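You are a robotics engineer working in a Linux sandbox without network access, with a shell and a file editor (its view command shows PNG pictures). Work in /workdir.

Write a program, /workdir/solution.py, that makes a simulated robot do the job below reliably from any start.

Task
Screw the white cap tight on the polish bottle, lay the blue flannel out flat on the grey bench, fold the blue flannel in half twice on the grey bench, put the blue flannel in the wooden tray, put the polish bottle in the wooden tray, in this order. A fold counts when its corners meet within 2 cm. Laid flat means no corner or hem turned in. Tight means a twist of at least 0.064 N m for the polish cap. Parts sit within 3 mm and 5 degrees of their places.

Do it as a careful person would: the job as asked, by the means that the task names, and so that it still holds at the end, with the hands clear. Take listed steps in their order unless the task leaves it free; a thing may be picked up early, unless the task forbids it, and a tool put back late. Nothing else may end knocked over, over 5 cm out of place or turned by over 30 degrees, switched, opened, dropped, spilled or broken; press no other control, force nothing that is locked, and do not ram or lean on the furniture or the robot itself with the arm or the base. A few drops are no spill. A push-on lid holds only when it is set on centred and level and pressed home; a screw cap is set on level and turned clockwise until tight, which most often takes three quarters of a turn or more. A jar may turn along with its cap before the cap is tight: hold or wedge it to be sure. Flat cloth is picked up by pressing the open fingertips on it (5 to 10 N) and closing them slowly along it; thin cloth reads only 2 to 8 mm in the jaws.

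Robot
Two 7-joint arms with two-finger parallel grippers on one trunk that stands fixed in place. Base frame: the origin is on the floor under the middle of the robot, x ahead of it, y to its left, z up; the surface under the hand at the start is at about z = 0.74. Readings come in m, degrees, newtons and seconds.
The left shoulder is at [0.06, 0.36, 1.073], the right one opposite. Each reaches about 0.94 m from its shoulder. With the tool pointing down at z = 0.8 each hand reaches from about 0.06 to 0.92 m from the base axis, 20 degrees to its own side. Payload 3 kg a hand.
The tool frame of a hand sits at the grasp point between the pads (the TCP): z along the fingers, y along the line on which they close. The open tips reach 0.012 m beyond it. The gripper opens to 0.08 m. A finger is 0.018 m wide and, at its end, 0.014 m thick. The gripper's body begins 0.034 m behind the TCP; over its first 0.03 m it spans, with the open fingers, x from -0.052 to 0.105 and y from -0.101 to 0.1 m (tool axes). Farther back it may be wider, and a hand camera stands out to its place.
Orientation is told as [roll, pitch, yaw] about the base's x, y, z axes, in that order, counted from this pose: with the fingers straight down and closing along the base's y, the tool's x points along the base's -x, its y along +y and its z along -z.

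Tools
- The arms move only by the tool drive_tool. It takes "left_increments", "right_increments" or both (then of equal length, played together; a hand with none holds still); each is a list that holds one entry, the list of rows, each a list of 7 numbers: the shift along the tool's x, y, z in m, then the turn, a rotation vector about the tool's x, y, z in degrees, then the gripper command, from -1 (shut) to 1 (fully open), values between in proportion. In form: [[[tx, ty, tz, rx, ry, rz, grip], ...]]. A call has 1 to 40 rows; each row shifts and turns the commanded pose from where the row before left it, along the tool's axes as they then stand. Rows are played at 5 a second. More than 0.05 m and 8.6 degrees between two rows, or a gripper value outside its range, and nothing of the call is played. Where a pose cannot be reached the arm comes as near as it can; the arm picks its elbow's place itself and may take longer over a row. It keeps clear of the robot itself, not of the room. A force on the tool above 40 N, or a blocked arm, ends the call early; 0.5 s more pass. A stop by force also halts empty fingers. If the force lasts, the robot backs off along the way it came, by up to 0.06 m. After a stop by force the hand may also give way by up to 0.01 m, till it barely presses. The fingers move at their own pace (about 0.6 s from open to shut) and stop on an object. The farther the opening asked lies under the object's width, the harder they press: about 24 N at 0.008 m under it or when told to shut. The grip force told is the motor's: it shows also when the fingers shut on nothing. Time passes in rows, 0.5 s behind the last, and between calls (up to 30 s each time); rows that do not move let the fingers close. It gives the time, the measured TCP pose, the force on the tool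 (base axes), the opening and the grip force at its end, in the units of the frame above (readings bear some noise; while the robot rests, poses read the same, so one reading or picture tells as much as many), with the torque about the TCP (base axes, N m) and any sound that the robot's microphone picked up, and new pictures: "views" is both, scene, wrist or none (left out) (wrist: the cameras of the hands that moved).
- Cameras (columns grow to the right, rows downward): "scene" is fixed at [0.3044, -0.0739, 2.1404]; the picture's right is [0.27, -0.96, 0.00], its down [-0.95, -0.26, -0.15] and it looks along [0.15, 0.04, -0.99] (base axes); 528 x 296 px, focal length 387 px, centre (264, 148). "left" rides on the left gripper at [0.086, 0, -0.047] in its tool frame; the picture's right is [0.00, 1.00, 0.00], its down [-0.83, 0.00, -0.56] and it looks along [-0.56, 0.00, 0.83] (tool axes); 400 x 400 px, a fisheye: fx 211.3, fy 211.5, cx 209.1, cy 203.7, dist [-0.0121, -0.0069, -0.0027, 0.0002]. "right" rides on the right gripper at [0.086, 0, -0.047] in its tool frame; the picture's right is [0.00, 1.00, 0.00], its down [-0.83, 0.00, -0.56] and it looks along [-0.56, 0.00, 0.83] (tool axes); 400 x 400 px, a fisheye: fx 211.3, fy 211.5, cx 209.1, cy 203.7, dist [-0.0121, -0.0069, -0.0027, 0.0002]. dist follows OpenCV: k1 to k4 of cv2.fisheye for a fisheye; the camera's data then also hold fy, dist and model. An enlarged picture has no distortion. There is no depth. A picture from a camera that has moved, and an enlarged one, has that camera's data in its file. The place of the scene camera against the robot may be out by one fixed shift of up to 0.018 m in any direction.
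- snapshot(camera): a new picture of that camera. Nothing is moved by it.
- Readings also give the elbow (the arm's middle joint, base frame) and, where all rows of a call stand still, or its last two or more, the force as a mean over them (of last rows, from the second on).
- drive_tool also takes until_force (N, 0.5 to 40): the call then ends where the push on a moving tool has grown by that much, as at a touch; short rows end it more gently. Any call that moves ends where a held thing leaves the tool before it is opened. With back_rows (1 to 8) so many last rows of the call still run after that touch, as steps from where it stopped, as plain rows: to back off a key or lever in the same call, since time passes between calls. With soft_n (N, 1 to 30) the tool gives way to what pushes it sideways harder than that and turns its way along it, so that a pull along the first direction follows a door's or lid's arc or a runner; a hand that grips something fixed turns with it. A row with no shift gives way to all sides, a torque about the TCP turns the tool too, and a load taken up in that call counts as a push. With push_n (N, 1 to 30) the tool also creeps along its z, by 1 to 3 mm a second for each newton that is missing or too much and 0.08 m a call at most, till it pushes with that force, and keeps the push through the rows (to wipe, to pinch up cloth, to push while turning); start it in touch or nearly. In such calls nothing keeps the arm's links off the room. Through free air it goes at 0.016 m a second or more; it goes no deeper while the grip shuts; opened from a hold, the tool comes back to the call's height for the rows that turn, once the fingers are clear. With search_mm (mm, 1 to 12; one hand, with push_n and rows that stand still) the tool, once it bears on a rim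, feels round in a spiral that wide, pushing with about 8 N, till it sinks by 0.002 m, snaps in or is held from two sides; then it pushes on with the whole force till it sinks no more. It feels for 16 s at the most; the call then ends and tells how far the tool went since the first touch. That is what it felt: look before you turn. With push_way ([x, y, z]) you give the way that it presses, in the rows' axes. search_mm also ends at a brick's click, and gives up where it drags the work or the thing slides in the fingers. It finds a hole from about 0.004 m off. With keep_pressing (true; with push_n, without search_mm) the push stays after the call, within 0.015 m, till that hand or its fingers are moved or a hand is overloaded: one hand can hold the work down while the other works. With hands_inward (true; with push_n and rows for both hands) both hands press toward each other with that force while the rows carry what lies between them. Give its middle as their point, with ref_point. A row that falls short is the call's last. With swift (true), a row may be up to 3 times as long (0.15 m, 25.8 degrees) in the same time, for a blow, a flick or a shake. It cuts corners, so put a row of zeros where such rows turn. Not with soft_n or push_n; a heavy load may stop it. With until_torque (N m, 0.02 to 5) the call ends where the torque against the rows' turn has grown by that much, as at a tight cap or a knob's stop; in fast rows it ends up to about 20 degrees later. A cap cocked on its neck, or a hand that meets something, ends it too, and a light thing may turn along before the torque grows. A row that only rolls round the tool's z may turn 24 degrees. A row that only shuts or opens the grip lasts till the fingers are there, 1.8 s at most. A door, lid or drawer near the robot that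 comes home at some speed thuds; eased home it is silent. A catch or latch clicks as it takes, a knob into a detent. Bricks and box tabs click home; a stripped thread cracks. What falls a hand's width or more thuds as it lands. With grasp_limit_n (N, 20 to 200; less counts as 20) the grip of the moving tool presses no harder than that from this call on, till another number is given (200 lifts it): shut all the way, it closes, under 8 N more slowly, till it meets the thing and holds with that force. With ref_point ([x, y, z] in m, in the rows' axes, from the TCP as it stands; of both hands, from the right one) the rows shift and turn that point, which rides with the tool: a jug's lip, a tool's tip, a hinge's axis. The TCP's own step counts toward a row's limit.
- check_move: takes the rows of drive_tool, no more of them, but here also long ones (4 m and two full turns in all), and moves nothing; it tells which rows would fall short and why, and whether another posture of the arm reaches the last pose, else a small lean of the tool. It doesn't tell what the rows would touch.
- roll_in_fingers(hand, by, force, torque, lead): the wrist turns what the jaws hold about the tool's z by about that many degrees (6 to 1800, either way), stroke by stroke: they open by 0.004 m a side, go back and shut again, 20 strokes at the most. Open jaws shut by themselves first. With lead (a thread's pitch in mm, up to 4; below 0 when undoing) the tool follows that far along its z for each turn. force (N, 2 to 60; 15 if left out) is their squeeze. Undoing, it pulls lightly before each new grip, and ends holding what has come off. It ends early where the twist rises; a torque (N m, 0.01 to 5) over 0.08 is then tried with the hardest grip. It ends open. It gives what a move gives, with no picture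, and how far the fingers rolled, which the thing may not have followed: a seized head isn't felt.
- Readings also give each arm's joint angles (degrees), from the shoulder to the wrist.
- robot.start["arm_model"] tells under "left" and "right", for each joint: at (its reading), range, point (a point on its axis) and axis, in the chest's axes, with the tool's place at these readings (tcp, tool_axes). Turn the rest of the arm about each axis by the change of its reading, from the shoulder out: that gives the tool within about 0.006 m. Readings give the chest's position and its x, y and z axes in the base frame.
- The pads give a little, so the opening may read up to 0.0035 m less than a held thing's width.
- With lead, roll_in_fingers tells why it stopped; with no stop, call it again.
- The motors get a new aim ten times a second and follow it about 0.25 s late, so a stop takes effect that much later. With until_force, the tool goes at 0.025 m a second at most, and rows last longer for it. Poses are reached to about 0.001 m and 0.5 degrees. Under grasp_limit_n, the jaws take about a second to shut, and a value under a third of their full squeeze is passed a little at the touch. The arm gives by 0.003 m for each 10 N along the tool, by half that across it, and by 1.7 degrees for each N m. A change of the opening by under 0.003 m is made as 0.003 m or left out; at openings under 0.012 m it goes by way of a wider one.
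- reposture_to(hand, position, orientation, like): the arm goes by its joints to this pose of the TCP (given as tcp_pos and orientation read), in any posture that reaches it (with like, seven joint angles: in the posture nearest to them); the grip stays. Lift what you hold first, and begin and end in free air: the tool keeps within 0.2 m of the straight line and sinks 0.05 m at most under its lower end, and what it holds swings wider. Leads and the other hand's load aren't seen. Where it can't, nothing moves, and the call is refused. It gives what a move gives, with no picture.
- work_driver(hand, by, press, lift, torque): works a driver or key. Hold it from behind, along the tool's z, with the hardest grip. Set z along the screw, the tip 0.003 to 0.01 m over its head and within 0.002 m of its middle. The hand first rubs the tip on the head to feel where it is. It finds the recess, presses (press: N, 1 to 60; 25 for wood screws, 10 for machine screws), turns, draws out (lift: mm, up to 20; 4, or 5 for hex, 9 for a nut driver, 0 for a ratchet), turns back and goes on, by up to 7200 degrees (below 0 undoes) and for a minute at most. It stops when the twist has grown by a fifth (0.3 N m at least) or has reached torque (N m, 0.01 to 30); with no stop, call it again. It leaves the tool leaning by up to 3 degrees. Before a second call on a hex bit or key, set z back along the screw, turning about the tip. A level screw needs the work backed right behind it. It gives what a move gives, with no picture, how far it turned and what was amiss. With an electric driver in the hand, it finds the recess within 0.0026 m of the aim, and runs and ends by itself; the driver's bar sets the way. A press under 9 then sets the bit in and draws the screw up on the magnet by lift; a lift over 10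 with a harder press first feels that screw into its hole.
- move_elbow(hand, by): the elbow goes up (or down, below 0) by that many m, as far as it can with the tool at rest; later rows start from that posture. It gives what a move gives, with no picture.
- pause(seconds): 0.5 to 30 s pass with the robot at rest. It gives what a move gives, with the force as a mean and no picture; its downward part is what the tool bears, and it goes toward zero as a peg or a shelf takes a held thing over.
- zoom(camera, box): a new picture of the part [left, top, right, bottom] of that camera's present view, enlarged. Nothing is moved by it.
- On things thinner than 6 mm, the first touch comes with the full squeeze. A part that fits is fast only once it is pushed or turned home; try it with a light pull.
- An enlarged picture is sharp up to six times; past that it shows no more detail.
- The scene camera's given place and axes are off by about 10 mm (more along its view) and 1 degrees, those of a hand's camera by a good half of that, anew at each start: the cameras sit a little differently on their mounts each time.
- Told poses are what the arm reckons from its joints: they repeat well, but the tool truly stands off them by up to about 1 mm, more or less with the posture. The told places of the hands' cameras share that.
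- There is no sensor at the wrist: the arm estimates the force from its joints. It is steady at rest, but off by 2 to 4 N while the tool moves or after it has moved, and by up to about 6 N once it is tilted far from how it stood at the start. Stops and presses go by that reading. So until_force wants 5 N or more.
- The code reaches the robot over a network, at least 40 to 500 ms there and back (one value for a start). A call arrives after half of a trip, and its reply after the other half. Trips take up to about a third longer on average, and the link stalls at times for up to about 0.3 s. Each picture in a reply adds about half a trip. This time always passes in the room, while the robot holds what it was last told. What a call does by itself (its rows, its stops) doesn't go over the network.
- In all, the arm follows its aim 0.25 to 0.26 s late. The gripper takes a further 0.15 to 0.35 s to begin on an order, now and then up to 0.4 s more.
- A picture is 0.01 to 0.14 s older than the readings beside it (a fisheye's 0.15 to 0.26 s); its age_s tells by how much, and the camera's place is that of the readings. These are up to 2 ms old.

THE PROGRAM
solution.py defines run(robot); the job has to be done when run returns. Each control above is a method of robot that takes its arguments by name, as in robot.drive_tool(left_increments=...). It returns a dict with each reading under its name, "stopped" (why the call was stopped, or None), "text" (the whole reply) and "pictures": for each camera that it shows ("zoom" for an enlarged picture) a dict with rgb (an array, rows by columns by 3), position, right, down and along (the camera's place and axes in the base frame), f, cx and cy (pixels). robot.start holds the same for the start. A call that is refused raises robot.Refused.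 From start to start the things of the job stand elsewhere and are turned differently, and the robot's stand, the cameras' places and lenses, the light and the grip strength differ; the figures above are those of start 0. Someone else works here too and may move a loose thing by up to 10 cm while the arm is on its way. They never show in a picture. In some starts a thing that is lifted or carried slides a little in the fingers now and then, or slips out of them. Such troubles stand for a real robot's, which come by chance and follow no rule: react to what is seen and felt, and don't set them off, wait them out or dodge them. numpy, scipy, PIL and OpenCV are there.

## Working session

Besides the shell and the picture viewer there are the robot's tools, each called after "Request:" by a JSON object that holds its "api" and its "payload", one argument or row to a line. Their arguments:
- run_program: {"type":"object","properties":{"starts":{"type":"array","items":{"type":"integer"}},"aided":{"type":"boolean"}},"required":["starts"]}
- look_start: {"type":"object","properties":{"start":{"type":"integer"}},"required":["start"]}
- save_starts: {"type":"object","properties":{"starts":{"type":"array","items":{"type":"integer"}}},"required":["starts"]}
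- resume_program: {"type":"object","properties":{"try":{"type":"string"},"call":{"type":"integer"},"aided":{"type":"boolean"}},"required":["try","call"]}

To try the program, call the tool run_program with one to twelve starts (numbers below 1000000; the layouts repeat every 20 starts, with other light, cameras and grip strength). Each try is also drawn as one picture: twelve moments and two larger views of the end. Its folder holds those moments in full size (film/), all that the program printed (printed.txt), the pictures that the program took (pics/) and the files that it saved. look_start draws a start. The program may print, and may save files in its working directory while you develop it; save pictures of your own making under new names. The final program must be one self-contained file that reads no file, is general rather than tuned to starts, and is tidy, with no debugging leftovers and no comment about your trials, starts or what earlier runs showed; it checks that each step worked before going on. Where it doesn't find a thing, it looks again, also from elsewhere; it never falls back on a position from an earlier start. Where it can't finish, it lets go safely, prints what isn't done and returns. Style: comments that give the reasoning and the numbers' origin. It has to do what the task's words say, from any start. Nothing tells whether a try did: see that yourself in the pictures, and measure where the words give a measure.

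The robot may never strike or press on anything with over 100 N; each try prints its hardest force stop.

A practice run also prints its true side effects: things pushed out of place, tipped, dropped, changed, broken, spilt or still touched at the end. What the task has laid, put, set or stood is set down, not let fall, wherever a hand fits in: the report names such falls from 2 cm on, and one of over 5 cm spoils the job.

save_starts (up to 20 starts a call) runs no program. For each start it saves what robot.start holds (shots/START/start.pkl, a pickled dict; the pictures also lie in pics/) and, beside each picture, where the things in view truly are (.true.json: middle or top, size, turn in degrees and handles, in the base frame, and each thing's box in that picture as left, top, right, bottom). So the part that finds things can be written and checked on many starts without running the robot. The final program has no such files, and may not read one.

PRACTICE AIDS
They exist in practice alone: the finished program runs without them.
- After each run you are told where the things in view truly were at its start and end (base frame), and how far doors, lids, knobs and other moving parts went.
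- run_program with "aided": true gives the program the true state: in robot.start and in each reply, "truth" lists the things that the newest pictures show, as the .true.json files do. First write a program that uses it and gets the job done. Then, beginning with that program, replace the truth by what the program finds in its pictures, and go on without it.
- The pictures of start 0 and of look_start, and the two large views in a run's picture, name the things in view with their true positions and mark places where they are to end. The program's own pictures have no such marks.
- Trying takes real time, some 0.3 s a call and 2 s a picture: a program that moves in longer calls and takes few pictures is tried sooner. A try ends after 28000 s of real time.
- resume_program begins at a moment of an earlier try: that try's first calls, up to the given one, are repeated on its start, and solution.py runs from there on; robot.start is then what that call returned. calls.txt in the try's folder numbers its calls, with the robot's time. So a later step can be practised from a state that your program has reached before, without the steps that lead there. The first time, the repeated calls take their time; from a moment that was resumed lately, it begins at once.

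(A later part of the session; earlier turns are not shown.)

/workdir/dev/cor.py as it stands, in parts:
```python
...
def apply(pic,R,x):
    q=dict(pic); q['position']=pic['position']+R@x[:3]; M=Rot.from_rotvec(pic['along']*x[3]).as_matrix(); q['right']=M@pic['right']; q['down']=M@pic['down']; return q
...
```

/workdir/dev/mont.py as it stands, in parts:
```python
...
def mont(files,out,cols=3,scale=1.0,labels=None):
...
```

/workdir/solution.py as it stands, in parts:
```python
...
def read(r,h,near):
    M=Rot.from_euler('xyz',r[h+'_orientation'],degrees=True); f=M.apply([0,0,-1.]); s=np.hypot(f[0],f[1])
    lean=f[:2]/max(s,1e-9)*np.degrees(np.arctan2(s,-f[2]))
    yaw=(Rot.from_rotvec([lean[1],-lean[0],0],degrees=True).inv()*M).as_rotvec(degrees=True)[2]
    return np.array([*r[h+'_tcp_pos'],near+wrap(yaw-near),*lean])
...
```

View /workdir/dev/m.png

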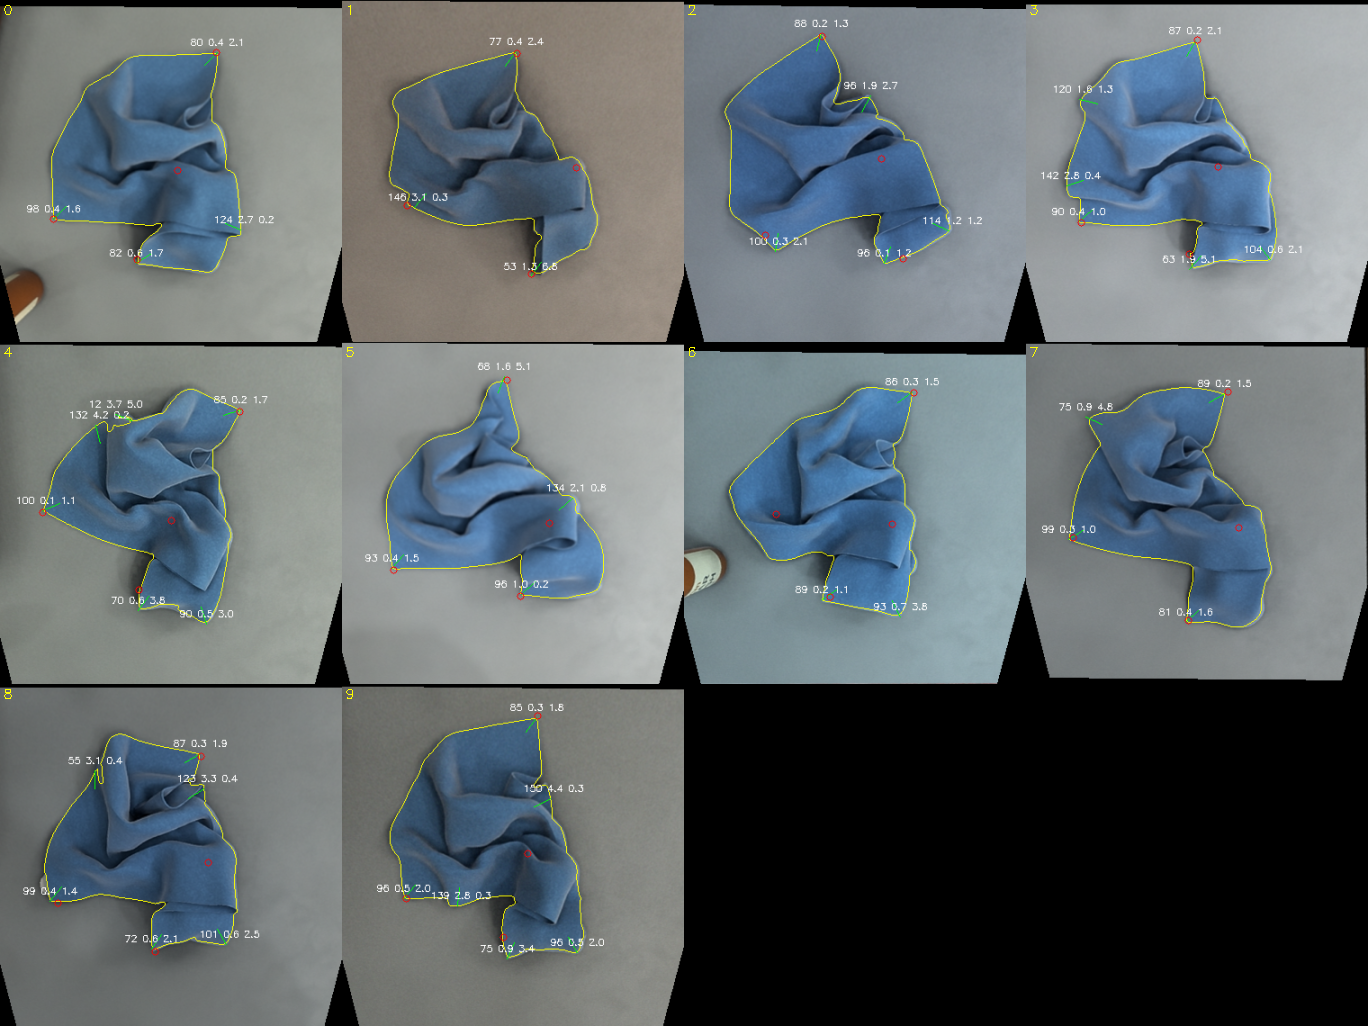

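```bash
mkdir -p /workdir/src; cd /workdir; cat > src/a_motion.py <<'E'
import cv2
import numpy as np
from scipy.ndimage import gaussian_filter1d
from scipy.optimize import least_squares
from scipy.spatial.transform import Rotation

LEFT, RIGHT = HANDS = ("left", "right")
SIDE = {LEFT: 1, RIGHT: -1}
SHOULDER = {h: np.array([0.06, 0.36 * SIDE[h], 1.073]) for h in HANDS}
BENCH = 0.74            # height of the bench top
TIPS = 0.012            # the fingertips reach this far beyond the TCP
CLEAR = 0.88            # TCP height at which the tips pass over all loose things


class Failed(Exception):
    """A step could not be done; the text says which."""


# ---------------------------------------------------------------- geometry

def unit(v):
    return np.asarray(v, float) / np.linalg.norm(v)


def bearing(v):
    return float(np.degrees(np.arctan2(v[1], v[0])))


def heading(angle):
    return np.array([np.cos(np.radians(angle)), np.sin(np.radians(angle))])


def wrap(angle):
    return (angle + 180) % 360 - 180


def pose(xy, z, yaw, lean=(0, 0)):
    """A hand's pose: TCP, yaw (not wrapped, so it tells the way the wrist is wound) and
    lean (level direction in which the fingers point, times their angle from straight down)."""
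    return np.array([xy[0], xy[1], z, yaw, lean[0], lean[1]], float)


def moved(q, by=(0, 0), up=0.0, z=None, yaw=None, lean=None):
    return pose(q[:2] + by, q[2] + up if z is None else z,
                q[3] if yaw is None else yaw, q[4:] if lean is None else lean)


def tool_axes(q):
    turn = (Rotation.from_rotvec([q[5], -q[4], 0], degrees=True)
            * Rotation.from_euler("z", q[3], degrees=True))
    return turn.as_matrix() @ np.diag([-1.0, 1.0, -1.0])


def outward(hand, xy):
    return unit(np.asarray(xy)[:2] - SHOULDER[hand][:2])


def yaw_fits(hand, xy, yaw, margin=12):
    """The last joint turns from -209 to 119 degrees, counted from the arm's direction."""
    return -209 + margin <= SIDE[hand] * (yaw - bearing(outward(hand, xy))) <= 119 - margin


def in_reach(hand, q, spare=0.008):
    """From the arm model: the wrist's middle lies 0.21 m behind the TCP and 0.088 m
    beside the tool's axis, and gets 0.719 m from the shoulder at the most."""
    axis = tool_axes(q)[:, 2]
    arm = q[:3] - 0.21 * axis - SHOULDER[hand]
    along = arm @ axis
    return np.hypot(along, np.linalg.norm(arm - along * axis) - 0.088) <= 0.719 - spare


def reaching(hand, q, most=45, way=None):
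    """The pose, leaned just so far that the arm reaches it; None if `most` degrees won't do."""
    way = outward(hand, q) if way is None else way
    for angle in range(most + 1):
        leaned = moved(q, lean=q[4:] + angle * way)
        if in_reach(hand, leaned):
            return leaned
    return None


# ---------------------------------------------------------------- motion

class Arms:
    """Drives the hands through way points: a pose, (pose, opening) or (None, opening)."""

    def __init__(self, robot):
        self.robot = robot
        self.pose, self.width = {}, {}
        self.note(robot.start)
        self.opening = {h: 0.0 if robot.start[h + "_grasp_force"] > 3 else min(0.08, self.width[h])
                        for h in HANDS}

    def note(self, reply):
        self.reply = reply
        for hand in HANDS:
            if hand + "_tcp_pos" not in reply:
                continue
            tcp = np.array(reply[hand + "_tcp_pos"])
            turn = Rotation.from_euler("xyz", reply[hand + "_orientation"], degrees=True)
            fingers = turn.apply([0, 0, -1.0])
            level = max(np.hypot(*fingers[:2]), 1e-9)
            lean = fingers[:2] / level * np.degrees(np.arctan2(level, -fingers[2]))
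            upright = Rotation.from_rotvec([lean[1], -lean[0], 0], degrees=True).inv() * turn
            wound = bearing(outward(hand, tcp)) + SIDE[hand] * reply[hand + "_joint angles"][6]
            yaw = wound + wrap(upright.as_rotvec(degrees=True)[2] - wound)
            self.pose[hand] = pose(tcp, tcp[2], yaw, lean)
            self.width[hand] = reply[hand + "_width"]
        return reply

    def rows(self, paths, step, turn):
        here = {h: self.pose[h] for h in paths}
        opening = dict(self.opening)
        rows = {h: [] for h in paths}
        for k in range(max(map(len, paths.values()))):
            way = {}
            for hand, path in paths.items():
                point = path[min(k, len(path) - 1)]
                goal, width = point if isinstance(point, tuple) else (point, None)
                way[hand] = np.zeros(6) if goal is None else goal - here[hand]
                opening[hand] = opening[hand] if width is None else width
            count = int(np.ceil(max(1, *(max(np.linalg.norm(w[:3]) / step, np.linalg.norm(w[3:]) / turn)
                                         for w in way.values()))))
            for hand in paths:
                for _ in range(count):
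                    axes = tool_axes(here[hand])
                    here[hand] = here[hand] + way[hand] / count
                    spin = Rotation.from_matrix(axes.T @ tool_axes(here[hand])).as_rotvec(degrees=True)
                    shift = axes.T @ way[hand][:3] / count
                    rows[hand].append([float(v) for v in (*shift, *spin, opening[hand] / 0.04 - 1)])
        return rows

    def can(self, paths):
        """Whether the arms reach the whole way without meeting each other or the trunk."""
        rows = self.rows(paths, 0.1, 20)
        reply = self.robot.check_move(**{h + "_increments": [r[:40]] for h, r in rows.items()})
        return "short" not in reply["text"]

    def go(self, paths, step=0.045, turn=7.5, look=False, **options):
        """True if the way was gone to its end."""
        rows = self.rows(paths, step, turn)
        if look:
            # a still row lets the arm settle, as the picture is older than the readings
            rows = {h: r + [[0.0] * 6 + r[-1][6:]] for h, r in rows.items()}
        count = len(next(iter(rows.values())))
        for first in range(0, count, 40):
            part = {h + "_increments": [r[first:first + 40]] for h, r in rows.items()}
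            if look and first + 40 >= count:
                part["views"] = "wrist"
            reply = self.note(self.robot.drive_tool(**part, **options))
            for hand in paths:
                self.opening[hand] = (rows[hand][first:first + 40][-1][6] + 1) * 0.04
            if reply["stopped"] or "out of reach" in reply["text"]:
                return False
        return True

    def must(self, paths, **options):
        if not self.go(paths, **options):
            raise Blocked(self.reply["stopped"] or "a pose was out of reach")


class Blocked(Failed):
    """A move ended early."""

E
cat > src/b_vision.py <<'E'

# ---------------------------------------------------------------- cameras

def project(picture, points):
    ray = np.asarray(points, float) - picture["position"]
    x, y, z = ray @ picture["right"], ray @ picture["down"], ray @ picture["along"]
    if picture.get("model") == "fisheye":
        radius = np.hypot(x, y) + 1e-12
        angle = np.arctan2(radius, z)
        scale = angle * np.polyval([*picture["dist"][::-1], 1], angle ** 2) / radius
    else:
        scale = 1 / np.maximum(z, 1e-6)
    return np.stack([picture["cx"] + picture["f"] * x * scale,
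                     picture["cy"] + picture.get("fy", picture["f"]) * y * scale], -1)


def remounted(picture, axes, error):
    """The picture with its camera shifted (in tool axes) and rolled by the mount's error."""
    roll = Rotation.from_rotvec(picture["along"] * error[3]).as_matrix()
    return dict(picture, position=picture["position"] + axes @ error[:3],
                right=roll @ picture["right"], down=roll @ picture["down"])


def mount_error(pictures, q):
    """Where a hand's camera truly sits, from the open pads in pictures taken at different places.

    The pads are the only thing that is dark in all of them. The point used is where a pad's
    end meets its innermost bulge; (0.0065, +-0.0368, 0.011) is that point in the tool frame."""
    axes = tool_axes(q)
    marks = q[:3] + np.array([[0.0065, -0.0368, 0.011], [0.0065, 0.0368, 0.011]]) @ axes.T
    grey = np.max([p["rgb"].mean(2) / np.median(p["rgb"][100:300, 100:300]) for p in pictures], 0)
    grey = cv2.GaussianBlur(grey, (0, 0), 0.7)
    seen = []
    for side in (-1, 1):
        corner = project(pictures[-1], q[:3] + axes @ [0, side * 0.043, 0.003]).astype(int) - 45
        patch = cv2.resize(grey[corner[1]:corner[1] + 90, corner[0]:corner[0] + 90], None,
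                           fx=4, fy=4, interpolation=cv2.INTER_CUBIC)
        dark = patch < 0.45 * np.percentile(patch, 4) + 0.55 * np.median(patch)
        dark = cv2.morphologyEx(dark.astype("u1"), cv2.MORPH_OPEN, disc(25))
        _, labels, stats, middles = cv2.connectedComponentsWithStats(dark)
        weight = stats[1:, cv2.CC_STAT_AREA] / (1 + ((middles[1:] - 180) ** 2).sum(1) / 100 ** 2)
        if len(weight) == 0:
            return None
        rows, columns = np.nonzero(labels == 1 + np.argmax(weight))
        if not 8000 < len(rows) < 30000:        # a pad covers about 28 x 42 px, here 4 times enlarged
            return None
        end = np.percentile(rows, 2)
        bulge = np.percentile(columns[rows < end + 104], 50 - 48 * side)
        seen.append(corner + (np.array([bulge, end]) + 0.5) / 4 - 0.5)

    def misfit(error):
        off = project(remounted(pictures[-1], axes, error), marks) - seen
        return np.append(off.ravel(), 60 * error[3])

    error = least_squares(misfit, np.zeros(4), x_scale=0.01).x
    return error if np.linalg.norm(error[:3]) < 0.025 else None


def disc(size):
    return cv2.getStructuringElement(cv2.MORPH_ELLIPSE, (size, size))


class Plan:
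    """A picture redrawn as seen from straight above, true to scale at one height."""

    def __init__(self, pictures, middle, half, z=BENCH + 0.002, grain=0.001):
        self.grain, self.z = grain, z
        self.origin = np.asarray(middle, float)[:2] - half
        size = np.round(2 * np.broadcast_to(half, 2) / grain).astype(int)
        self.xy = self.place(np.stack(np.meshgrid(np.arange(size[0]), np.arange(size[1])), -1))
        points = np.dstack([self.xy, np.full(self.xy.shape[:2], z)])
        self.rgb = np.zeros((size[1], size[0], 3), "f4")
        self.seen = np.zeros((size[1], size[0]), bool)
        for picture in pictures:
            pixel = project(picture, points).astype("f4")
            height, width = picture["rgb"].shape[:2]
            inside = (pixel > 1).all(-1) & (pixel < [width - 2, height - 2]).all(-1)
            inside &= open_view(picture, points)
            rgb = cv2.remap(picture["rgb"], pixel[..., 0], pixel[..., 1], cv2.INTER_CUBIC)
            self.rgb[inside] = rgb[inside]
            self.seen |= inside

    def place(self, pixel):
        return self.origin + (np.asarray(pixel) + 0.5) * self.grain

    def tint(self, white):
        """Logarithms of red and of blue over green, less those of the grey bench."""
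        return tints(cv2.GaussianBlur(self.rgb, (0, 0), 0.8)) - white

    def outlines(self, mask):
        """The outlines of a mask's blobs in the base frame, the largest first."""
        found = cv2.findContours(mask.astype("u1"), cv2.RETR_EXTERNAL, cv2.CHAIN_APPROX_NONE)[0]
        return [self.place(c[:, 0]) for c in sorted(found, key=cv2.contourArea, reverse=True)]


def open_view(picture, points):
    """Which points lie within the lens's circle and short of the fingers, 14 degrees below its axis."""
    ray = points - picture["position"]
    along = ray @ picture["along"]
    return (along > 0.59 * np.linalg.norm(ray, axis=-1)) & (ray @ picture["down"] < 0.25 * along)


def tints(rgb):
    level = np.log(np.asarray(rgb, "f4") + 8)
    return level[..., [0, 2]] - level[..., [1]]


def area(outline):
    return cv2.contourArea(np.asarray(outline, "f4"))


# ---------------------------------------------------------------- the flannel in pictures

def blue_mask(plan, white):
    """The flannel is 0.8 bluer than red and 0.35 bluer than green; the limits lie half way."""
    tint = plan.tint(white)
    blue = plan.seen & (tint[..., 1] - tint[..., 0] > 0.38) & (tint[..., 1] > 0.1)
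    return cv2.morphologyEx(blue.astype("u1"), cv2.MORPH_CLOSE, disc(3))


def flannel_outline(plan, white):
    """The outline of the largest blue patch, a point each millimetre, counter-clockwise."""
    found = plan.outlines(blue_mask(plan, white))
    if not found or area(found[0]) < 0.02 ** 2:
        return None
    line = gaussian_filter1d(found[0], 1.0, axis=0, mode="wrap")
    if cv2.contourArea(line.astype("f4"), True) < 0:
        line = line[::-1]
    line = np.vstack([line, line[:1]])
    length = np.append(0, np.cumsum(np.linalg.norm(np.diff(line, axis=0), axis=1)))
    steps = np.arange(0, length[-1], 0.001)
    return np.stack([np.interp(steps, length, line[:, k]) for k in (0, 1)], 1)


class Corner:
    """A corner of an outline: tip, way (unit bisector, inward), angle, index on the outline,
    and flaw: about 1 or less for a cut corner lying flat, more for the rounded bend of a fold."""

    def __init__(self, outline, index):
        hems, bend = [], 0
        for side in (-1, 1):
            hem = outline[(index + side * np.arange(4, 25)) % len(outline)]
            middle = hem.mean(0)
            along, across = np.linalg.svd(hem - middle)[2]
            hems.append((middle, along * np.sign(along @ (middle - outline[index]))))
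            bend = max(bend, np.abs((hem - middle) @ across).max())
        (a, along_a), (b, along_b) = hems
        self.tip = a + along_a * np.linalg.lstsq(np.c_[along_a, -along_b], b - a, rcond=None)[0][0]
        self.way = unit(along_a + along_b)
        self.angle = np.degrees(np.arccos(np.clip(along_a @ along_b, -1, 1)))
        self.index = index
        blunt = np.linalg.norm(outline - self.tip, axis=1).min()
        self.flaw = abs(self.angle - 90) / 25 + bend / 0.001 + max(0, blunt - 0.002) / 0.002


def corners_of(outline):
    back, ahead = np.roll(outline, 12, 0) - outline, np.roll(outline, -12, 0) - outline
    cross = ahead[:, 0] * back[:, 1] - ahead[:, 1] * back[:, 0]
    angle = np.degrees(np.arctan2(cross, (back * ahead).sum(1))) % 360
    sharpest = np.min([np.roll(angle, k) for k in range(-10, 11)], 0)
    return [Corner(outline, i) for i in np.nonzero((angle < 135) & (angle == sharpest))[0]]

E
cat > dev/hook.py <<'E'

import time as _time, pickle as _pickle, os as _os, sys as _sys
_L=[]; _D=[]; TRUTH={}
def print(*a):
    _L.append(" ".join(str(x) for x in a)); open("log.txt","w").write("\n".join(_L)+"\n")
def _r(v,n=3): return np.round(np.asarray(v,float),n).tolist()
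def _see(r):
    for t in r.get('truth') or []: TRUTH[t['name']]=t
def cloth(tag=''):
    f=TRUTH.get('blue flannel')
    if not f: return None
    C=np.array(f['own_corners'])
    print('S',tag,C.tolist(),f['lies_open'],f['top_z'],'sides',[round(float(np.linalg.norm(C[i]-C[(i+1)%4])),3) for i in range(4)]); return C
def keep(tag,*things):
    _D.append((tag,things,dict(TRUTH))); _pickle.dump(_D,open('keep.pkl','wb'))
class Spy:
    def __init__(s,robot): s.r=robot; s.start=robot.start; s.Refused=robot.Refused; s.n=0; s.t=robot.start.get('time_s',0); _see(robot.start)
    def __getattr__(s,name):
        def call(**kw):
            t0=_time.time(); r=getattr(s.r,name)(**kw); s.n+=1; _see(r)
            f=_sys._getframe(1)
            while f.f_code.co_name in('go','must','can'): f=f.f_back
            tag='%d %s:%s'%(s.n,f.f_code.co_name,f.f_lineno)
            ex=' | '.join(l for l in r['text'].split('\n') if not l.startswith(('left_','right_','chest','time_s','left joints','right joints','stopped','stops so far')))
            if name=='check_move': print(tag,'check',ex[:200])
            elif 'time_s' in r and 'left_tcp_pos' in r:
                hs=[h for h in HANDS if h+'_increments' in kw or kw.get('hand')==h] or HANDS
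                print(tag,'t%.0f+%.1f(%.0f)'%(r['time_s'],r['time_s']-s.t,_time.time()-t0),*['%s%s%s w%.1f F%s'%(h[0],_r(r[h+'_tcp_pos']),np.round(r[h+'_orientation']).astype(int).tolist(),1000*r[h+'_width'],np.round(r[h+'_contact_force']).astype(int).tolist()) for h in hs],(r['stopped'] or '')[:110],ex[:220]); s.t=r['time_s']
            return r
        return call
E
grep -h -m3 "" runs/013_start2/calls.txt; cat > /tmp/chk.py <<'E'
def run(robot):
    a=Arms(robot)
    for paths in [{LEFT:[pose([0.5,0.2],0.9,0)]},{LEFT:[pose([0.9,-0.3],0.9,0)]},{LEFT:[pose([0.5,0.0],0.9,0)],RIGHT:[pose([0.5,-0.1],0.9,0)]},{LEFT:[pose([0.5,0.2],0.9,170)]}]:
        rows=a.rows(paths,0.1,20); r=robot.check_move(**{h+'_increments':[v] for h,v in rows.items()}); print({k:v for k,v in r.items()})
    import os; print(os.getcwd(), os.listdir('.'))
E
cat src/a_motion.py src/b_vision.py dev/hook.py /tmp/chk.py > solution.py
```

```text
1 1.9 s drive_tool
2 7.0 s drive_tool
3 10.8 s drive_tool
```

Request:
{"api": "run_program", "payload": {
  "starts": [0],
  "aided": true
}}

```text
start 0: the program ran to its end; ended at 1 s after 4 calls; force stops 0; side effects: none; picture: runs/019_start0/film.png
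truly, at the start (base frame, m): polish bottle middle [0.394, -0.174, 0.792], turned -141.0 degrees; polish cap middle [0.394, -0.019, 0.748], turned 93.0 degrees; blue flannel middle [0.525, -0.335, 0.76], its own corners [[0.427, -0.298, 0.741], [0.526, -0.342, 0.741], [0.657, -0.385, 0.745], [0.472, -0.205, 0.742]], 30% lying open; grey bench top [0.745, 0.118, 0.74], turned -90.0 degrees; care tray top [0.637, -0.014, 0.745], turned -102.0 degrees; wooden tray middle [0.637, -0.014, 0.752], turned -102.0 degrees; black power plug middle [0.513, 0.188, 0.745], turned -170.0 degrees; white power plug middle [0.463, 0.181, 0.745], turned -168.0 degrees; white power lead middle [0.463, 0.29, 0.742]; orange patch plug middle [0.413, 0.222, 0.746], turned -160.0 degrees; black power lead middle [0.513, 0.34, 0.742]; orange patch lead middle [0.413, 0.325, 0.743]
truly, at the end (base frame, m): polish bottle middle [0.394, -0.174, 0.792], turned -141.0 degrees; polish cap middle [0.394, -0.019, 0.748], turned 93.0 degrees; blue flannel middle [0.525, -0.335, 0.76], its own corners [[0.427, -0.298, 0.741], [0.526, -0.342, 0.741], [0.657, -0.385, 0.745], [0.472, -0.205, 0.742]], 30% lying open; grey bench top [0.745, 0.118, 0.74], turned -90.0 degrees; care tray top [0.637, -0.014, 0.745], turned -102.0 degrees; wooden tray middle [0.637, -0.014, 0.752], turned -102.0 degrees; black power plug middle [0.513, 0.188, 0.745], turned -170.0 degrees; white power plug middle [0.463, 0.181, 0.745], turned -168.0 degrees; white power lead middle [0.463, 0.29, 0.742]; orange patch plug middle [0.413, 0.222, 0.746], turned -160.0 degrees; black power lead middle [0.513, 0.34, 0.742]; orange patch lead middle [0.413, 0.325, 0.743]
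```

```bash
cd /workdir; cat runs/019*/log.txt | cut -c1-900
```

```text
{'stopped': None, 'text': 'every row is in reach', 'every row is in reach': '', 'truth': [{'name': 'polish bottle', 'centre': [0.394, -0.174, 0.792], 'size': [0.042, 0.042, 0.104], 'yaw': -141.0, 'tilt': 0, 'foot_top_z': [0.74, 0.844]}, {'name': 'polish cap', 'centre': [0.394, -0.019, 0.748], 'size': [0.025, 0.025, 0.017], 'yaw': 93.0, 'tilt': 0, 'foot_top_z': [0.74, 0.757]}, {'name': 'blue flannel', 'centre': [0.525, -0.335, 0.76], 'corners': [[0.472, -0.205, 0.742], [0.429, -0.388, 0.741], [0.657, -0.385, 0.745], [0.618, -0.24, 0.743]], 'top_z': 0.801, 'own_corners': [[0.427, -0.298, 0.741], [0.526, -0.342, 0.741], [0.657, -0.385, 0.745], [0.472, -0.205, 0.742]], 'lies_open': 0.3}, {'name': 'grey bench', 'top': [0.745, 0.118, 0.74], 'size': [1.42, 0.87], 'yaw': -90.0}, {'name': 'care tray', 'top': [0.637, -0.014, 0.745], 'size': [0.225, 0.31], 'yaw': -102.0}, {'name': 'wooden tray', 'c
{'stopped': None, 'text': 'left hand would fall short: row 2, 3, 4, 5 (row 2: the arm is stretched; short by 0.01 m and 0.0 degrees; no clear posture reaches the last pose from here)', 'left hand would fall short': 'row 2, 3, 4, 5 (row 2: the arm is stretched; short by 0.01 m and 0.0 degrees; no clear posture reaches the last pose from here)', 'truth': [{'name': 'polish bottle', 'centre': [0.394, -0.174, 0.792], 'size': [0.042, 0.042, 0.104], 'yaw': -141.0, 'tilt': 0, 'foot_top_z': [0.74, 0.844]}, {'name': 'polish cap', 'centre': [0.394, -0.019, 0.748], 'size': [0.025, 0.025, 0.017], 'yaw': 93.0, 'tilt': 0, 'foot_top_z': [0.74, 0.757]}, {'name': 'blue flannel', 'centre': [0.525, -0.335, 0.76], 'corners': [[0.472, -0.205, 0.742], [0.429, -0.388, 0.741], [0.657, -0.385, 0.745], [0.618, -0.24, 0.743]], 'top_z': 0.801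, 'own_corners': [[0.427, -0.298, 0.741], [0.526, -0.342, 0.741], [0.657, -
{'stopped': None, 'text': 'every row is in reach', 'every row is in reach': '', 'truth': [{'name': 'polish bottle', 'centre': [0.394, -0.174, 0.792], 'size': [0.042, 0.042, 0.104], 'yaw': -141.0, 'tilt': 0, 'foot_top_z': [0.74, 0.844]}, {'name': 'polish cap', 'centre': [0.394, -0.019, 0.748], 'size': [0.025, 0.025, 0.017], 'yaw': 93.0, 'tilt': 0, 'foot_top_z': [0.74, 0.757]}, {'name': 'blue flannel', 'centre': [0.525, -0.335, 0.76], 'corners': [[0.472, -0.205, 0.742], [0.429, -0.388, 0.741], [0.657, -0.385, 0.745], [0.618, -0.24, 0.743]], 'top_z': 0.801, 'own_corners': [[0.427, -0.298, 0.741], [0.526, -0.342, 0.741], [0.657, -0.385, 0.745], [0.472, -0.205, 0.742]], 'lies_open': 0.3}, {'name': 'grey bench', 'top': [0.745, 0.118, 0.74], 'size': [1.42, 0.87], 'yaw': -90.0}, {'name': 'care tray', 'top': [0.637, -0.014, 0.745], 'size': [0.225, 0.31], 'yaw': -102.0}, {'name': 'wooden tray', 'c
{'stopped': None, 'text': 'left hand would fall short: row 8, 9 (row 8: joint 2, 7 at its end (1 is at the shoulder); short by 0.003 m and 3.0 degrees; another posture of the arm reaches the last pose)', 'left hand would fall short': 'row 8, 9 (row 8: joint 2, 7 at its end (1 is at the shoulder); short by 0.003 m and 3.0 degrees; another posture of the arm reaches the last pose)', 'truth': [{'name': 'polish bottle', 'centre': [0.394, -0.174, 0.792], 'size': [0.042, 0.042, 0.104], 'yaw': -141.0, 'tilt': 0, 'foot_top_z': [0.74, 0.844]}, {'name': 'polish cap', 'centre': [0.394, -0.019, 0.748], 'size': [0.025, 0.025, 0.017], 'yaw': 93.0, 'tilt': 0, 'foot_top_z': [0.74, 0.757]}, {'name': 'blue flannel', 'centre': [0.525, -0.335, 0.76], 'corners': [[0.472, -0.205, 0.742], [0.429, -0.388, 0.741], [0.657, -0.385, 0.745],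 [0.618, -0.24, 0.743]], 'top_z': 0.801, 'own_corners': [[0.427, -0.298, 0.7
/workdir/runs/019_start0 ['log.txt', '.link', 'solution.py', 'printed.txt', 'pics']
```

```bash
cd /workdir; cat > src/c_cloth.py <<'E'

# ---------------------------------------------------------------- looking

PARK = {LEFT: (0.38, 0.33), RIGHT: (0.40, -0.55)}
SURVEY = 1.115          # TCP height from which a hand's camera takes in the whole flannel
HOVER = 0.86            # TCP height for a last look at a corner; the heap is up to 0.08 high


class Eyes:
    def __init__(self, arms):
        self.arms = arms
        self.error = {h: np.zeros(4) for h in HANDS}
        self.white = {}

    def corrected(self, hand, picture):
        return remounted(picture, tool_axes(self.arms.pose[hand]), self.error[hand])

    def picture(self, hand):
        """The picture that came with the last move, or a new one."""
        reply = self.arms.reply
        if hand not in reply.get("pictures", {}):
            reply = self.arms.robot.snapshot(camera=hand)
        return self.corrected(hand, reply["pictures"][hand])

    def enlarged(self, hand, picture, middle, radius, z=BENCH):
        ring = [[*(np.asarray(middle)[:2] + radius * heading(a)), z] for a in range(0, 360, 30)]
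        pixels = project(picture, ring)
        size = int(np.clip(np.ptp(pixels, axis=0).max(), 66, 300))
        left, top = np.clip((pixels.min(0) + pixels.max(0) - size) / 2, 0, 400 - size).astype(int).tolist()
        reply = self.arms.robot.zoom(camera=hand, box=[left, top, left + size, top + size])
        return self.corrected(hand, reply["pictures"]["zoom"])

    def calibrate(self):
        """Finds each camera's true place and the bench's colour in it. Returns the last pictures."""
        taken = {h: [] for h in HANDS}
        for x, y, z in [(0.42, 0.30, 1.12), (0.50, 0.20, 1.08), (0.56, 0.24, 1.12), (0.46, 0.26, 1.0)]:
            self.arms.must({h: [(pose((x, SIDE[h] * y - 0.06), z, 0), 0.08)] for h in HANDS}, look=True)
            found = {}
            for hand in HANDS:
                taken[hand].append(self.arms.reply["pictures"][hand])
                found[hand] = mount_error(taken[hand], self.arms.pose[hand])
            if len(taken[LEFT]) >= 2 and all(e is not None for e in found.values()):
                break
        self.error.update({h: e for h, e in found.items() if e is not None})
        pictures = {h: self.picture(h) for h in HANDS}
        for hand in HANDS:
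            plan = Plan([pictures[hand]], (0.65, -0.15), (0.2, 0.35), grain=0.003)
            tint = plan.tint(0)[plan.seen]
            white = np.median(tint, 0)
            for width in (0.25, 0.15, 0.08):
                white = np.median(tint[np.abs(tint - white).max(1) < width], 0)
            self.white[hand] = white
        return pictures

    def survey(self, hand, middle, radius):
        """Takes the hand's camera over a place. Returns its picture."""
        arms = self.arms
        yaw = arms.pose[hand][3]
        while not yaw_fits(hand, middle, yaw, 30):
            yaw -= np.sign(yaw - bearing(outward(hand, middle))) * 10
        # the camera sees 20 degrees behind itself, 0.14 m from this height, and rides 0.086 m behind the TCP
        goal = pose(middle + heading(yaw) * (0.086 - max(0.06, radius - 0.13)), SURVEY, yaw)
        while not in_reach(hand, goal):
            goal = moved(goal, -0.01 * outward(hand, goal))
        arms.must({hand: [moved(arms.pose[hand], z=max(CLEAR, arms.pose[hand][2])), goal]}, look=True)
        return self.picture(hand)


# ---------------------------------------------------------------- the flannel

SHORT, LONG = 0.316, 0.387      # the flannel's sides
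INSET = 0.031                   # from a corner's tip to the middle of a pinch: both fingertips lie on the cloth
SPAN = 0.034                    # opening for that pinch
HELD = 0.0015                   # two plies read 0.002 or more, empty jaws 0.001 or less


class Hold:
    """A pinched corner: `twist` is the hand's yaw less the bearing of the corner's bisector."""

    def __init__(self, twist, span):
        self.twist, self.span = twist, span


class Flannel:
    def __init__(self, arms, eyes, site):
        self.arms, self.eyes, self.site = arms, eyes, site
        self.middle, self.radius = site.flannel, 0.2

    def park(self, hand):
        here = self.arms.pose[hand]
        yaw = here[3] if yaw_fits(hand, PARK[hand], here[3], 25) else 0
        if np.linalg.norm(here[:2] - PARK[hand]) > 0.02:
            self.arms.must({hand: [moved(here, z=max(here[2], CLEAR + 0.05)), pose(PARK[hand], 1.0, yaw)]})

    def look(self):
        """The flannel's outline, seen by the right hand from above."""
        self.park(LEFT)
        for _ in range(4):
            picture = self.eyes.survey(RIGHT, self.middle, self.radius)
            white = self.eyes.white[RIGHT]
            rough = flannel_outline(Plan([picture], self.middle, 0.4, grain=0.002), white)
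            if rough is None:
                raise Failed("the flannel is not to be seen")
            middle, radius = cv2.minEnclosingCircle(rough.astype("f4"))
            whole = open_view(picture, np.c_[middle + (rough - middle) * 1.06, np.full(len(rough), BENCH)]).all()
            self.middle, self.radius = np.array(middle), radius + 0.02
            if whole:
                break
        sharp = self.eyes.enlarged(RIGHT, picture, self.middle, self.radius)
        self.plan = Plan([picture, sharp], self.middle, self.radius + 0.02)
        outline = flannel_outline(self.plan, white)
        keep('look', self.plan.rgb.astype('u1'), self.plan.origin, outline)  # DEV
        return outline

    def corner_near(self, hand, tip, within=0.025):
        """The corner near `tip` in the hand's present picture."""
        plan = Plan([self.eyes.picture(hand)], tip, 0.075)
        outline = flannel_outline(plan, self.eyes.white[hand])
        near = [] if outline is None else [c for c in corners_of(outline) if np.linalg.norm(c.tip - tip) < within]
        keep('near', plan.rgb.astype('u1'), plan.origin, outline)  # DEV
        return min(near, key=lambda c: c.flaw + np.linalg.norm(c.tip - tip) / 0.01, default=None)

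    def press(self, hand, q, lowest=BENCH + TIPS - 0.004):
        """Sets the fingertips down on what lies under pose q."""
        arms = self.arms
        start = max(q[2], lowest + 0.014)
        arms.must({hand: [moved(q, z=start + 0.02), moved(q, z=start)]})
        arms.go({hand: [moved(q, z=lowest)]}, step=0.002, until_force=5)

    def stroke(self, hand, by, opening, push):
        """Opens or shuts the jaws slowly while the tips press on the cloth and the hand moves `by`."""
        here, before = self.arms.pose[hand], self.arms.opening[hand]
        count = max(4, int(abs(opening - before) / 0.004))
        path = [(moved(here, by * k / count), before + (opening - before) * k / count) for k in range(count + 1)]
        return self.arms.go({hand: [None] + path}, push_n=push)

    def pinch(self, hand, tip, way, twist, inset=INSET, span=SPAN):
        """Pinches up the cloth at a corner. The hand moves inward by half the opening as it
        shuts, so that the rest of the cloth stays where it is. True if the jaws hold it."""
        arms = self.arms
        q = pose(tip + inset * way, 0.76, twist + bearing(way))
        q[3] = arms.pose[hand][3] + wrap(q[3] - arms.pose[hand][3])
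        arms.must({hand: [(moved(q, z=0.82), span)]})
        self.press(hand, q)
        self.stroke(hand, way * span / 2, 0.0, 7)
        arms.must({hand: [moved(arms.pose[hand], up=0.025)]})
        return arms.width[hand] > HELD

    def take(self, hand, corner, twists):
        """Tries to pinch a corner with each hand yaw in turn, looking closely before each try."""
        for twist in twists:
            yaw = min((bearing(corner.way) + twist + k for k in (-360, 0, 360)),
                      key=lambda y: abs(SIDE[hand] * (y - bearing(outward(hand, corner.tip))) + 45))
            above = pose(corner.tip + INSET * corner.way, HOVER, yaw)
            here = self.arms.pose[hand]
            self.arms.must({hand: [(moved(here, z=max(here[2], HOVER)), SPAN),
                                   moved(above, z=max(HOVER, min(here[2], 0.95))), above]}, look=True)
            corner = self.corner_near(hand, corner.tip)
            if corner is None:
                return None
            print('take', hand, twist, _r(corner.tip), _r(corner.way), corner.flaw); cloth()  # DEV
            if self.pinch(hand, corner.tip, corner.way, twist):
                return Hold(twist, SPAN)
        return None

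    def unpinch(self, hand, way, span):
        """Sets a pinch down and undoes it: the opening fingertips spread the cloth out again."""
        arms = self.arms
        here = arms.pose[hand]
        arms.go({hand: [moved(here, z=BENCH + TIPS - 0.004)]}, step=0.002, until_force=5)
        self.stroke(hand, -way * (span / 2 + 0.004), span, 5)
        arms.must({hand: [moved(arms.pose[hand], up=0.04)]})

    def choose_pair(self, outline):
        """Two corners with one hem between them, for the left and the right hand."""
        corners = [c for c in corners_of(outline) if c.flaw < 3.5]
        best = None
        for a in corners:
            for b in corners:
                hem = (a.index - b.index) % len(outline) * 0.001
                askew = abs(wrap(bearing(b.tip - a.tip) + 90))
                if not (0.16 < hem < 0.45 and askew < 105 and np.linalg.norm(a.tip - b.tip) > 0.15):
                    continue
                cost = a.flaw + b.flaw + askew / 90 + max(0, 0.27 - hem, hem - LONG) / 0.04
                if best is None or cost < best[0]:
                    best = cost, a, b
        return best and best[1:]

    def bring_near(self, corner):
        """The right hand drags a corner to where the left one reaches it."""
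        site = self.site
        hold = self.take(RIGHT, corner, (90, 0))
        if hold:
            here = self.arms.pose[RIGHT]
            goal = np.array([site.front + 0.09, site.left - 0.04])
            goal = here[:2] + unit(goal - here[:2]) * min(np.linalg.norm(goal - here[:2]),
                                                          np.linalg.norm(here[:2] - SHOULDER[LEFT][:2]) - 0.72)
            self.arms.must({RIGHT: [pose(goal, 0.775, here[3]), pose(goal, 0.764, here[3])]}, step=0.03)
            self.unpinch(RIGHT, heading(here[3] - hold.twist), hold.span)

    def hang_and_lay(self, a, b):
        arms, site = self.arms, self.site
        holds = {RIGHT: self.take(RIGHT, b, (0, -90))}
        if not holds[RIGHT]:
            return
        line = unit(b.tip - a.tip)
        aside = unit(line + [0, -1.5])
        here = arms.pose[RIGHT]
        arms.must({RIGHT: [moved(here, z=0.80, lean=-28 * aside)]})
        holds[LEFT] = self.take(LEFT, a, (-90, 0) if holds[RIGHT].twist == 0 else (0, -90))
        if not holds[LEFT]:
            arms.must({RIGHT: [moved(here, z=0.764)]})
            self.unpinch(RIGHT, heading(here[3] - holds[RIGHT].twist), SPAN)
            return
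        # Up and round until the hands stand side by side, leaning apart so that the arms keep clear.
        start = {h: arms.pose[h] for h in HANDS}
        middle, gap = (start[LEFT] + start[RIGHT])[:2] / 2, (start[LEFT] - start[RIGHT])[:2]
        yaw = {h: -135 * SIDE[h] + holds[h].twist for h in HANDS}
        hang = np.array([max(site.front - 0.02, 0.27), site.left - SHORT / 2])
        paths = {h: [] for h in HANDS}
        for share, z, lean in [(0, 0.82, 15), (0.15, 0.95, 22), (0.55, 1.08, 22), (1, 1.13, 10)]:
            across = heading(bearing(gap) + min(1, 1.6 * share) * wrap(90 - bearing(gap)))
            apart = np.linalg.norm(gap) + share * max(0, 0.23 - np.linalg.norm(gap))
            for h in HANDS:
                paths[h].append(pose(middle + share * (hang - middle) + SIDE[h] * across * apart / 2, z,
                                     start[h][3] + share * (yaw[h] - start[h][3]),
                                     -SIDE[h] * unit(across + [0, 1.5]) * (lean if share or h == LEFT else 28)))
        arms.must(paths, step=0.035)
        arms.go({RIGHT: [moved(arms.pose[RIGHT], (0, arms.pose[LEFT][1] - 0.37 - arms.pose[RIGHT][1]))]},
                step=0.004, until_force=7)
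        apart = arms.pose[LEFT][1] - arms.pose[RIGHT][1] - 0.004
        depth = LONG if apart < 0.295 else SHORT
        print('apart', apart, arms.width)  # DEV
        y = {LEFT: site.left - 0.035, RIGHT: site.left - 0.035 - apart}
        end = site.front + 0.02 + depth - 0.035
        while reaching(LEFT, pose((end + 0.015, y[LEFT]), 0.755, 0), 17) is None:
            end -= 0.005
        x = hang[0]
        way = [(x, BENCH + depth - 0.03), (x, BENCH + depth - 0.14), (x + 0.08, BENCH + depth - 0.21),
               (end - 0.04, 0.78), (end, 0.768)]
        paths = {h: [pose((x, y[h]), z, yaw[h]) for x, z in way] for h in HANDS}
        lean = reaching(LEFT, pose((end + 0.015, y[LEFT]), 0.755, 0), 17)[4:]
        paths[LEFT][-2:] = [moved(q, lean=lean) for q in paths[LEFT][-2:]]
        arms.must(paths, step=0.03)
        for hand in HANDS:
            self.unpinch(hand, heading(-135 * SIDE[hand]), holds[hand].span)
        self.middle, self.radius = np.array([end - depth / 2 + 0.03, (y[LEFT] + y[RIGHT]) / 2]), 0.27

    def flat(self, outline):
        """The four corners if the flannel lies flat: near left, near right, far right, far left."""
        box = cv2.boxPoints(cv2.minAreaRect(outline.astype("f4"))).astype(float)
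        box = box[np.argsort([(bearing(p - box.mean(0)) - 90) % 360 for p in box])]
        corners = [min(corners_of(outline), key=lambda c: np.linalg.norm(c.tip - p)) for p in box]
        print('flat?', round(area(outline) / (SHORT * LONG), 3), [(round(float(np.linalg.norm(c.tip - p)), 3), round(float(c.flaw), 1)) for c, p in zip(corners, box)])  # DEV
        if area(outline) > 0.96 * SHORT * LONG and all(np.linalg.norm(c.tip - p) < 0.015 for c, p in zip(corners, box)):
            return corners

    def spread(self, tries=8):
        for _ in range(tries):
            outline = self.look()
            cloth('look')  # DEV
            corners = self.flat(outline)
            if corners:
                return corners
            pair = self.choose_pair(outline)
            if pair is None:
                raise Failed("no corners")
            a, b = pair
            if not in_reach(LEFT, pose(a.tip + (INSET + SPAN / 2) * a.way, 0.752, 0)):
                self.bring_near(a)
            else:
                self.hang_and_lay(a, b)
        raise Failed("the flannel is not laid flat")

E
cat > dev/site0.py <<'E'
class Site0:
    def __init__(s):
        b=TRUTH['grey bench']['top']; t=TRUTH['care tray']; s.front=b[0]-.435; s.right=b[1]-.71
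        a=np.radians(t['yaw']+90); s.left=t['top'][1]-0.1175*np.cos(a)-0.16*abs(np.sin(a))-0.02
        s.flannel=np.array(TRUTH['blue flannel']['centre'][:2])
def begin(robot):
    robot=Spy(robot); arms=Arms(robot); eyes=Eyes(arms); eyes.calibrate(); print('cal',{h:_r(1000*e,1) for h,e in eyes.error.items()},eyes.white)
    site=Site0(); return arms,eyes,site,Flannel(arms,eyes,site)
START=int(_os.getcwd().split('start')[-1])
E
cat > dev/exp.py <<'E'
def fold_exp(F,corners,v):
    arms=F.arms
    N={LEFT:corners[0],RIGHT:corners[1]}; T={LEFT:corners[3],RIGHT:corners[2]}
    u=unit(corners[3].tip+corners[2].tip-corners[0].tip-corners[1].tip); w=np.array([-u[1],u[0]])
    H={}
    H[RIGHT]=F.take(RIGHT,N[RIGHT],(90,0))
    if not H[RIGHT]: return
    H[LEFT]=F.take(LEFT,N[LEFT],(0,-90) if H[RIGHT].twist else (-90,0))
    if not H[LEFT]: return
    C=cloth('pinched')
    P={h:arms.pose[h].copy() for h in HANDS}
    zend,short,pitch,wipe=[(0.785,0.0,0,0),(0.80,0.0,0,0),(0.775,0.0,0,0.05),(0.79,0.01,30,0),(0.785,0.0,0,0.05),(0.79,0.0,45,0)][v]
    Q={}
    for h in HANDS:
        off=P[h][:2]-N[h].tip; Q[h]=T[h].tip-(off@u+short)*u+(off@w)*w
    path=[(0.25,0.86),(0.5,0.895),(0.75,0.86),(0.93,zend+0.02),(1,zend)]
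    def E(h,xy,z,s=1): 
        q=pose(xy,z,P[h][3],-u*pitch*s*(h==RIGHT)); return reaching(h,q,30) if h==LEFT else q
    arms.must({h:[E(h,P[h][:2]+s*(Q[h]-P[h][:2]),z,s) for s,z in path] for h in HANDS},step=0.025,look=True); cloth('held')
    arms.must({h:[(None,0.04)]*3 for h in HANDS},look=True); cloth('opened')
    if wipe: arms.go({h:[E(h,Q[h]+0.005*u,0.768),E(h,Q[h]+wipe*u,0.768)] for h in HANDS},step=0.015)
    arms.must({h:[moved(arms.pose[h],0.01*u,z=0.88)] for h in HANDS})
    F.middle=F.middle+0.09*u; F.radius=0.21; F.look(); C=cloth('fold1')
def run(robot):
    arms,eyes,site,F=begin(robot)
    try:
        corners=F.spread(3)
        fold_exp(F,corners,(START//20)%6)
    except Failed as e: print('FAILED',e)
E
cat > dev/mk.sh <<'E'
cd /workdir; cat src/a_motion.py src/b_vision.py src/c_cloth.py dev/hook.py dev/site0.py dev/exp.py > solution.py; python3 -c "import ast;ast.parse(open('solution.py').read())"
E
cat > dev/keeps.py <<'E'
import sys; sys.path.insert(0,'/workdir/dev')
import pickle,glob,cv2,numpy as np; from mont import mont
cols=int(sys.argv[1]); size=int(sys.argv[2]); tags=sys.argv[3].split(','); ims=[];L=[]
for pat in sys.argv[4:]:
  sl=slice(None)
  if '@' in pat: pat,s=pat.split('@'); sl=eval('np.s_['+s+']')
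  for f in sorted(glob.glob('/workdir/runs/'+pat+'/keep.pkl')):
    for k,(tag,th,T) in [e for e in enumerate(pickle.load(open(f,'rb'))) if e[1][0] in tags][sl]:
        rgb,org,out=th[:3]; g=th[3] if len(th)>3 else 0.001; im=rgb[:,:,::-1].copy(); H,W=im.shape[:2]
        im=np.ascontiguousarray(im.transpose(1,0,2)[::-1,::-1]); sc=size/max(H,W); im=cv2.resize(im,None,fx=sc,fy=sc,interpolation=cv2.INTER_AREA if sc<1 else cv2.INTER_CUBIC)
        px=lambda p:(int((H-(p[1]-org[1])/g)*sc),int((W-(p[0]-org[0])/g)*sc))
        if out is not None:
            for p in out[::8]: cv2.circle(im,px(p),0,(0,255,255),1)
        if 'blue flannel' in T:
            for i,p in enumerate(T['blue flannel']['own_corners']): cv2.circle(im,px(p),3,(0,0,255),1); cv2.putText(im,str(i),tuple(np.add(px(p),(-14+7*i,14))),0,0.33,(0,0,255))
        ims.append(im);L.append(f.split('/')[-2].replace('start','')+' %d %s'%(k,tag)+(' %.2f'%T['blue flannel']['lies_open'] if 'blue flannel' in T else ''))
mont(ims,'/workdir/dev/m.png',cols,1,L)
E
sh dev/mk.sh
```

```text
(no output)
```

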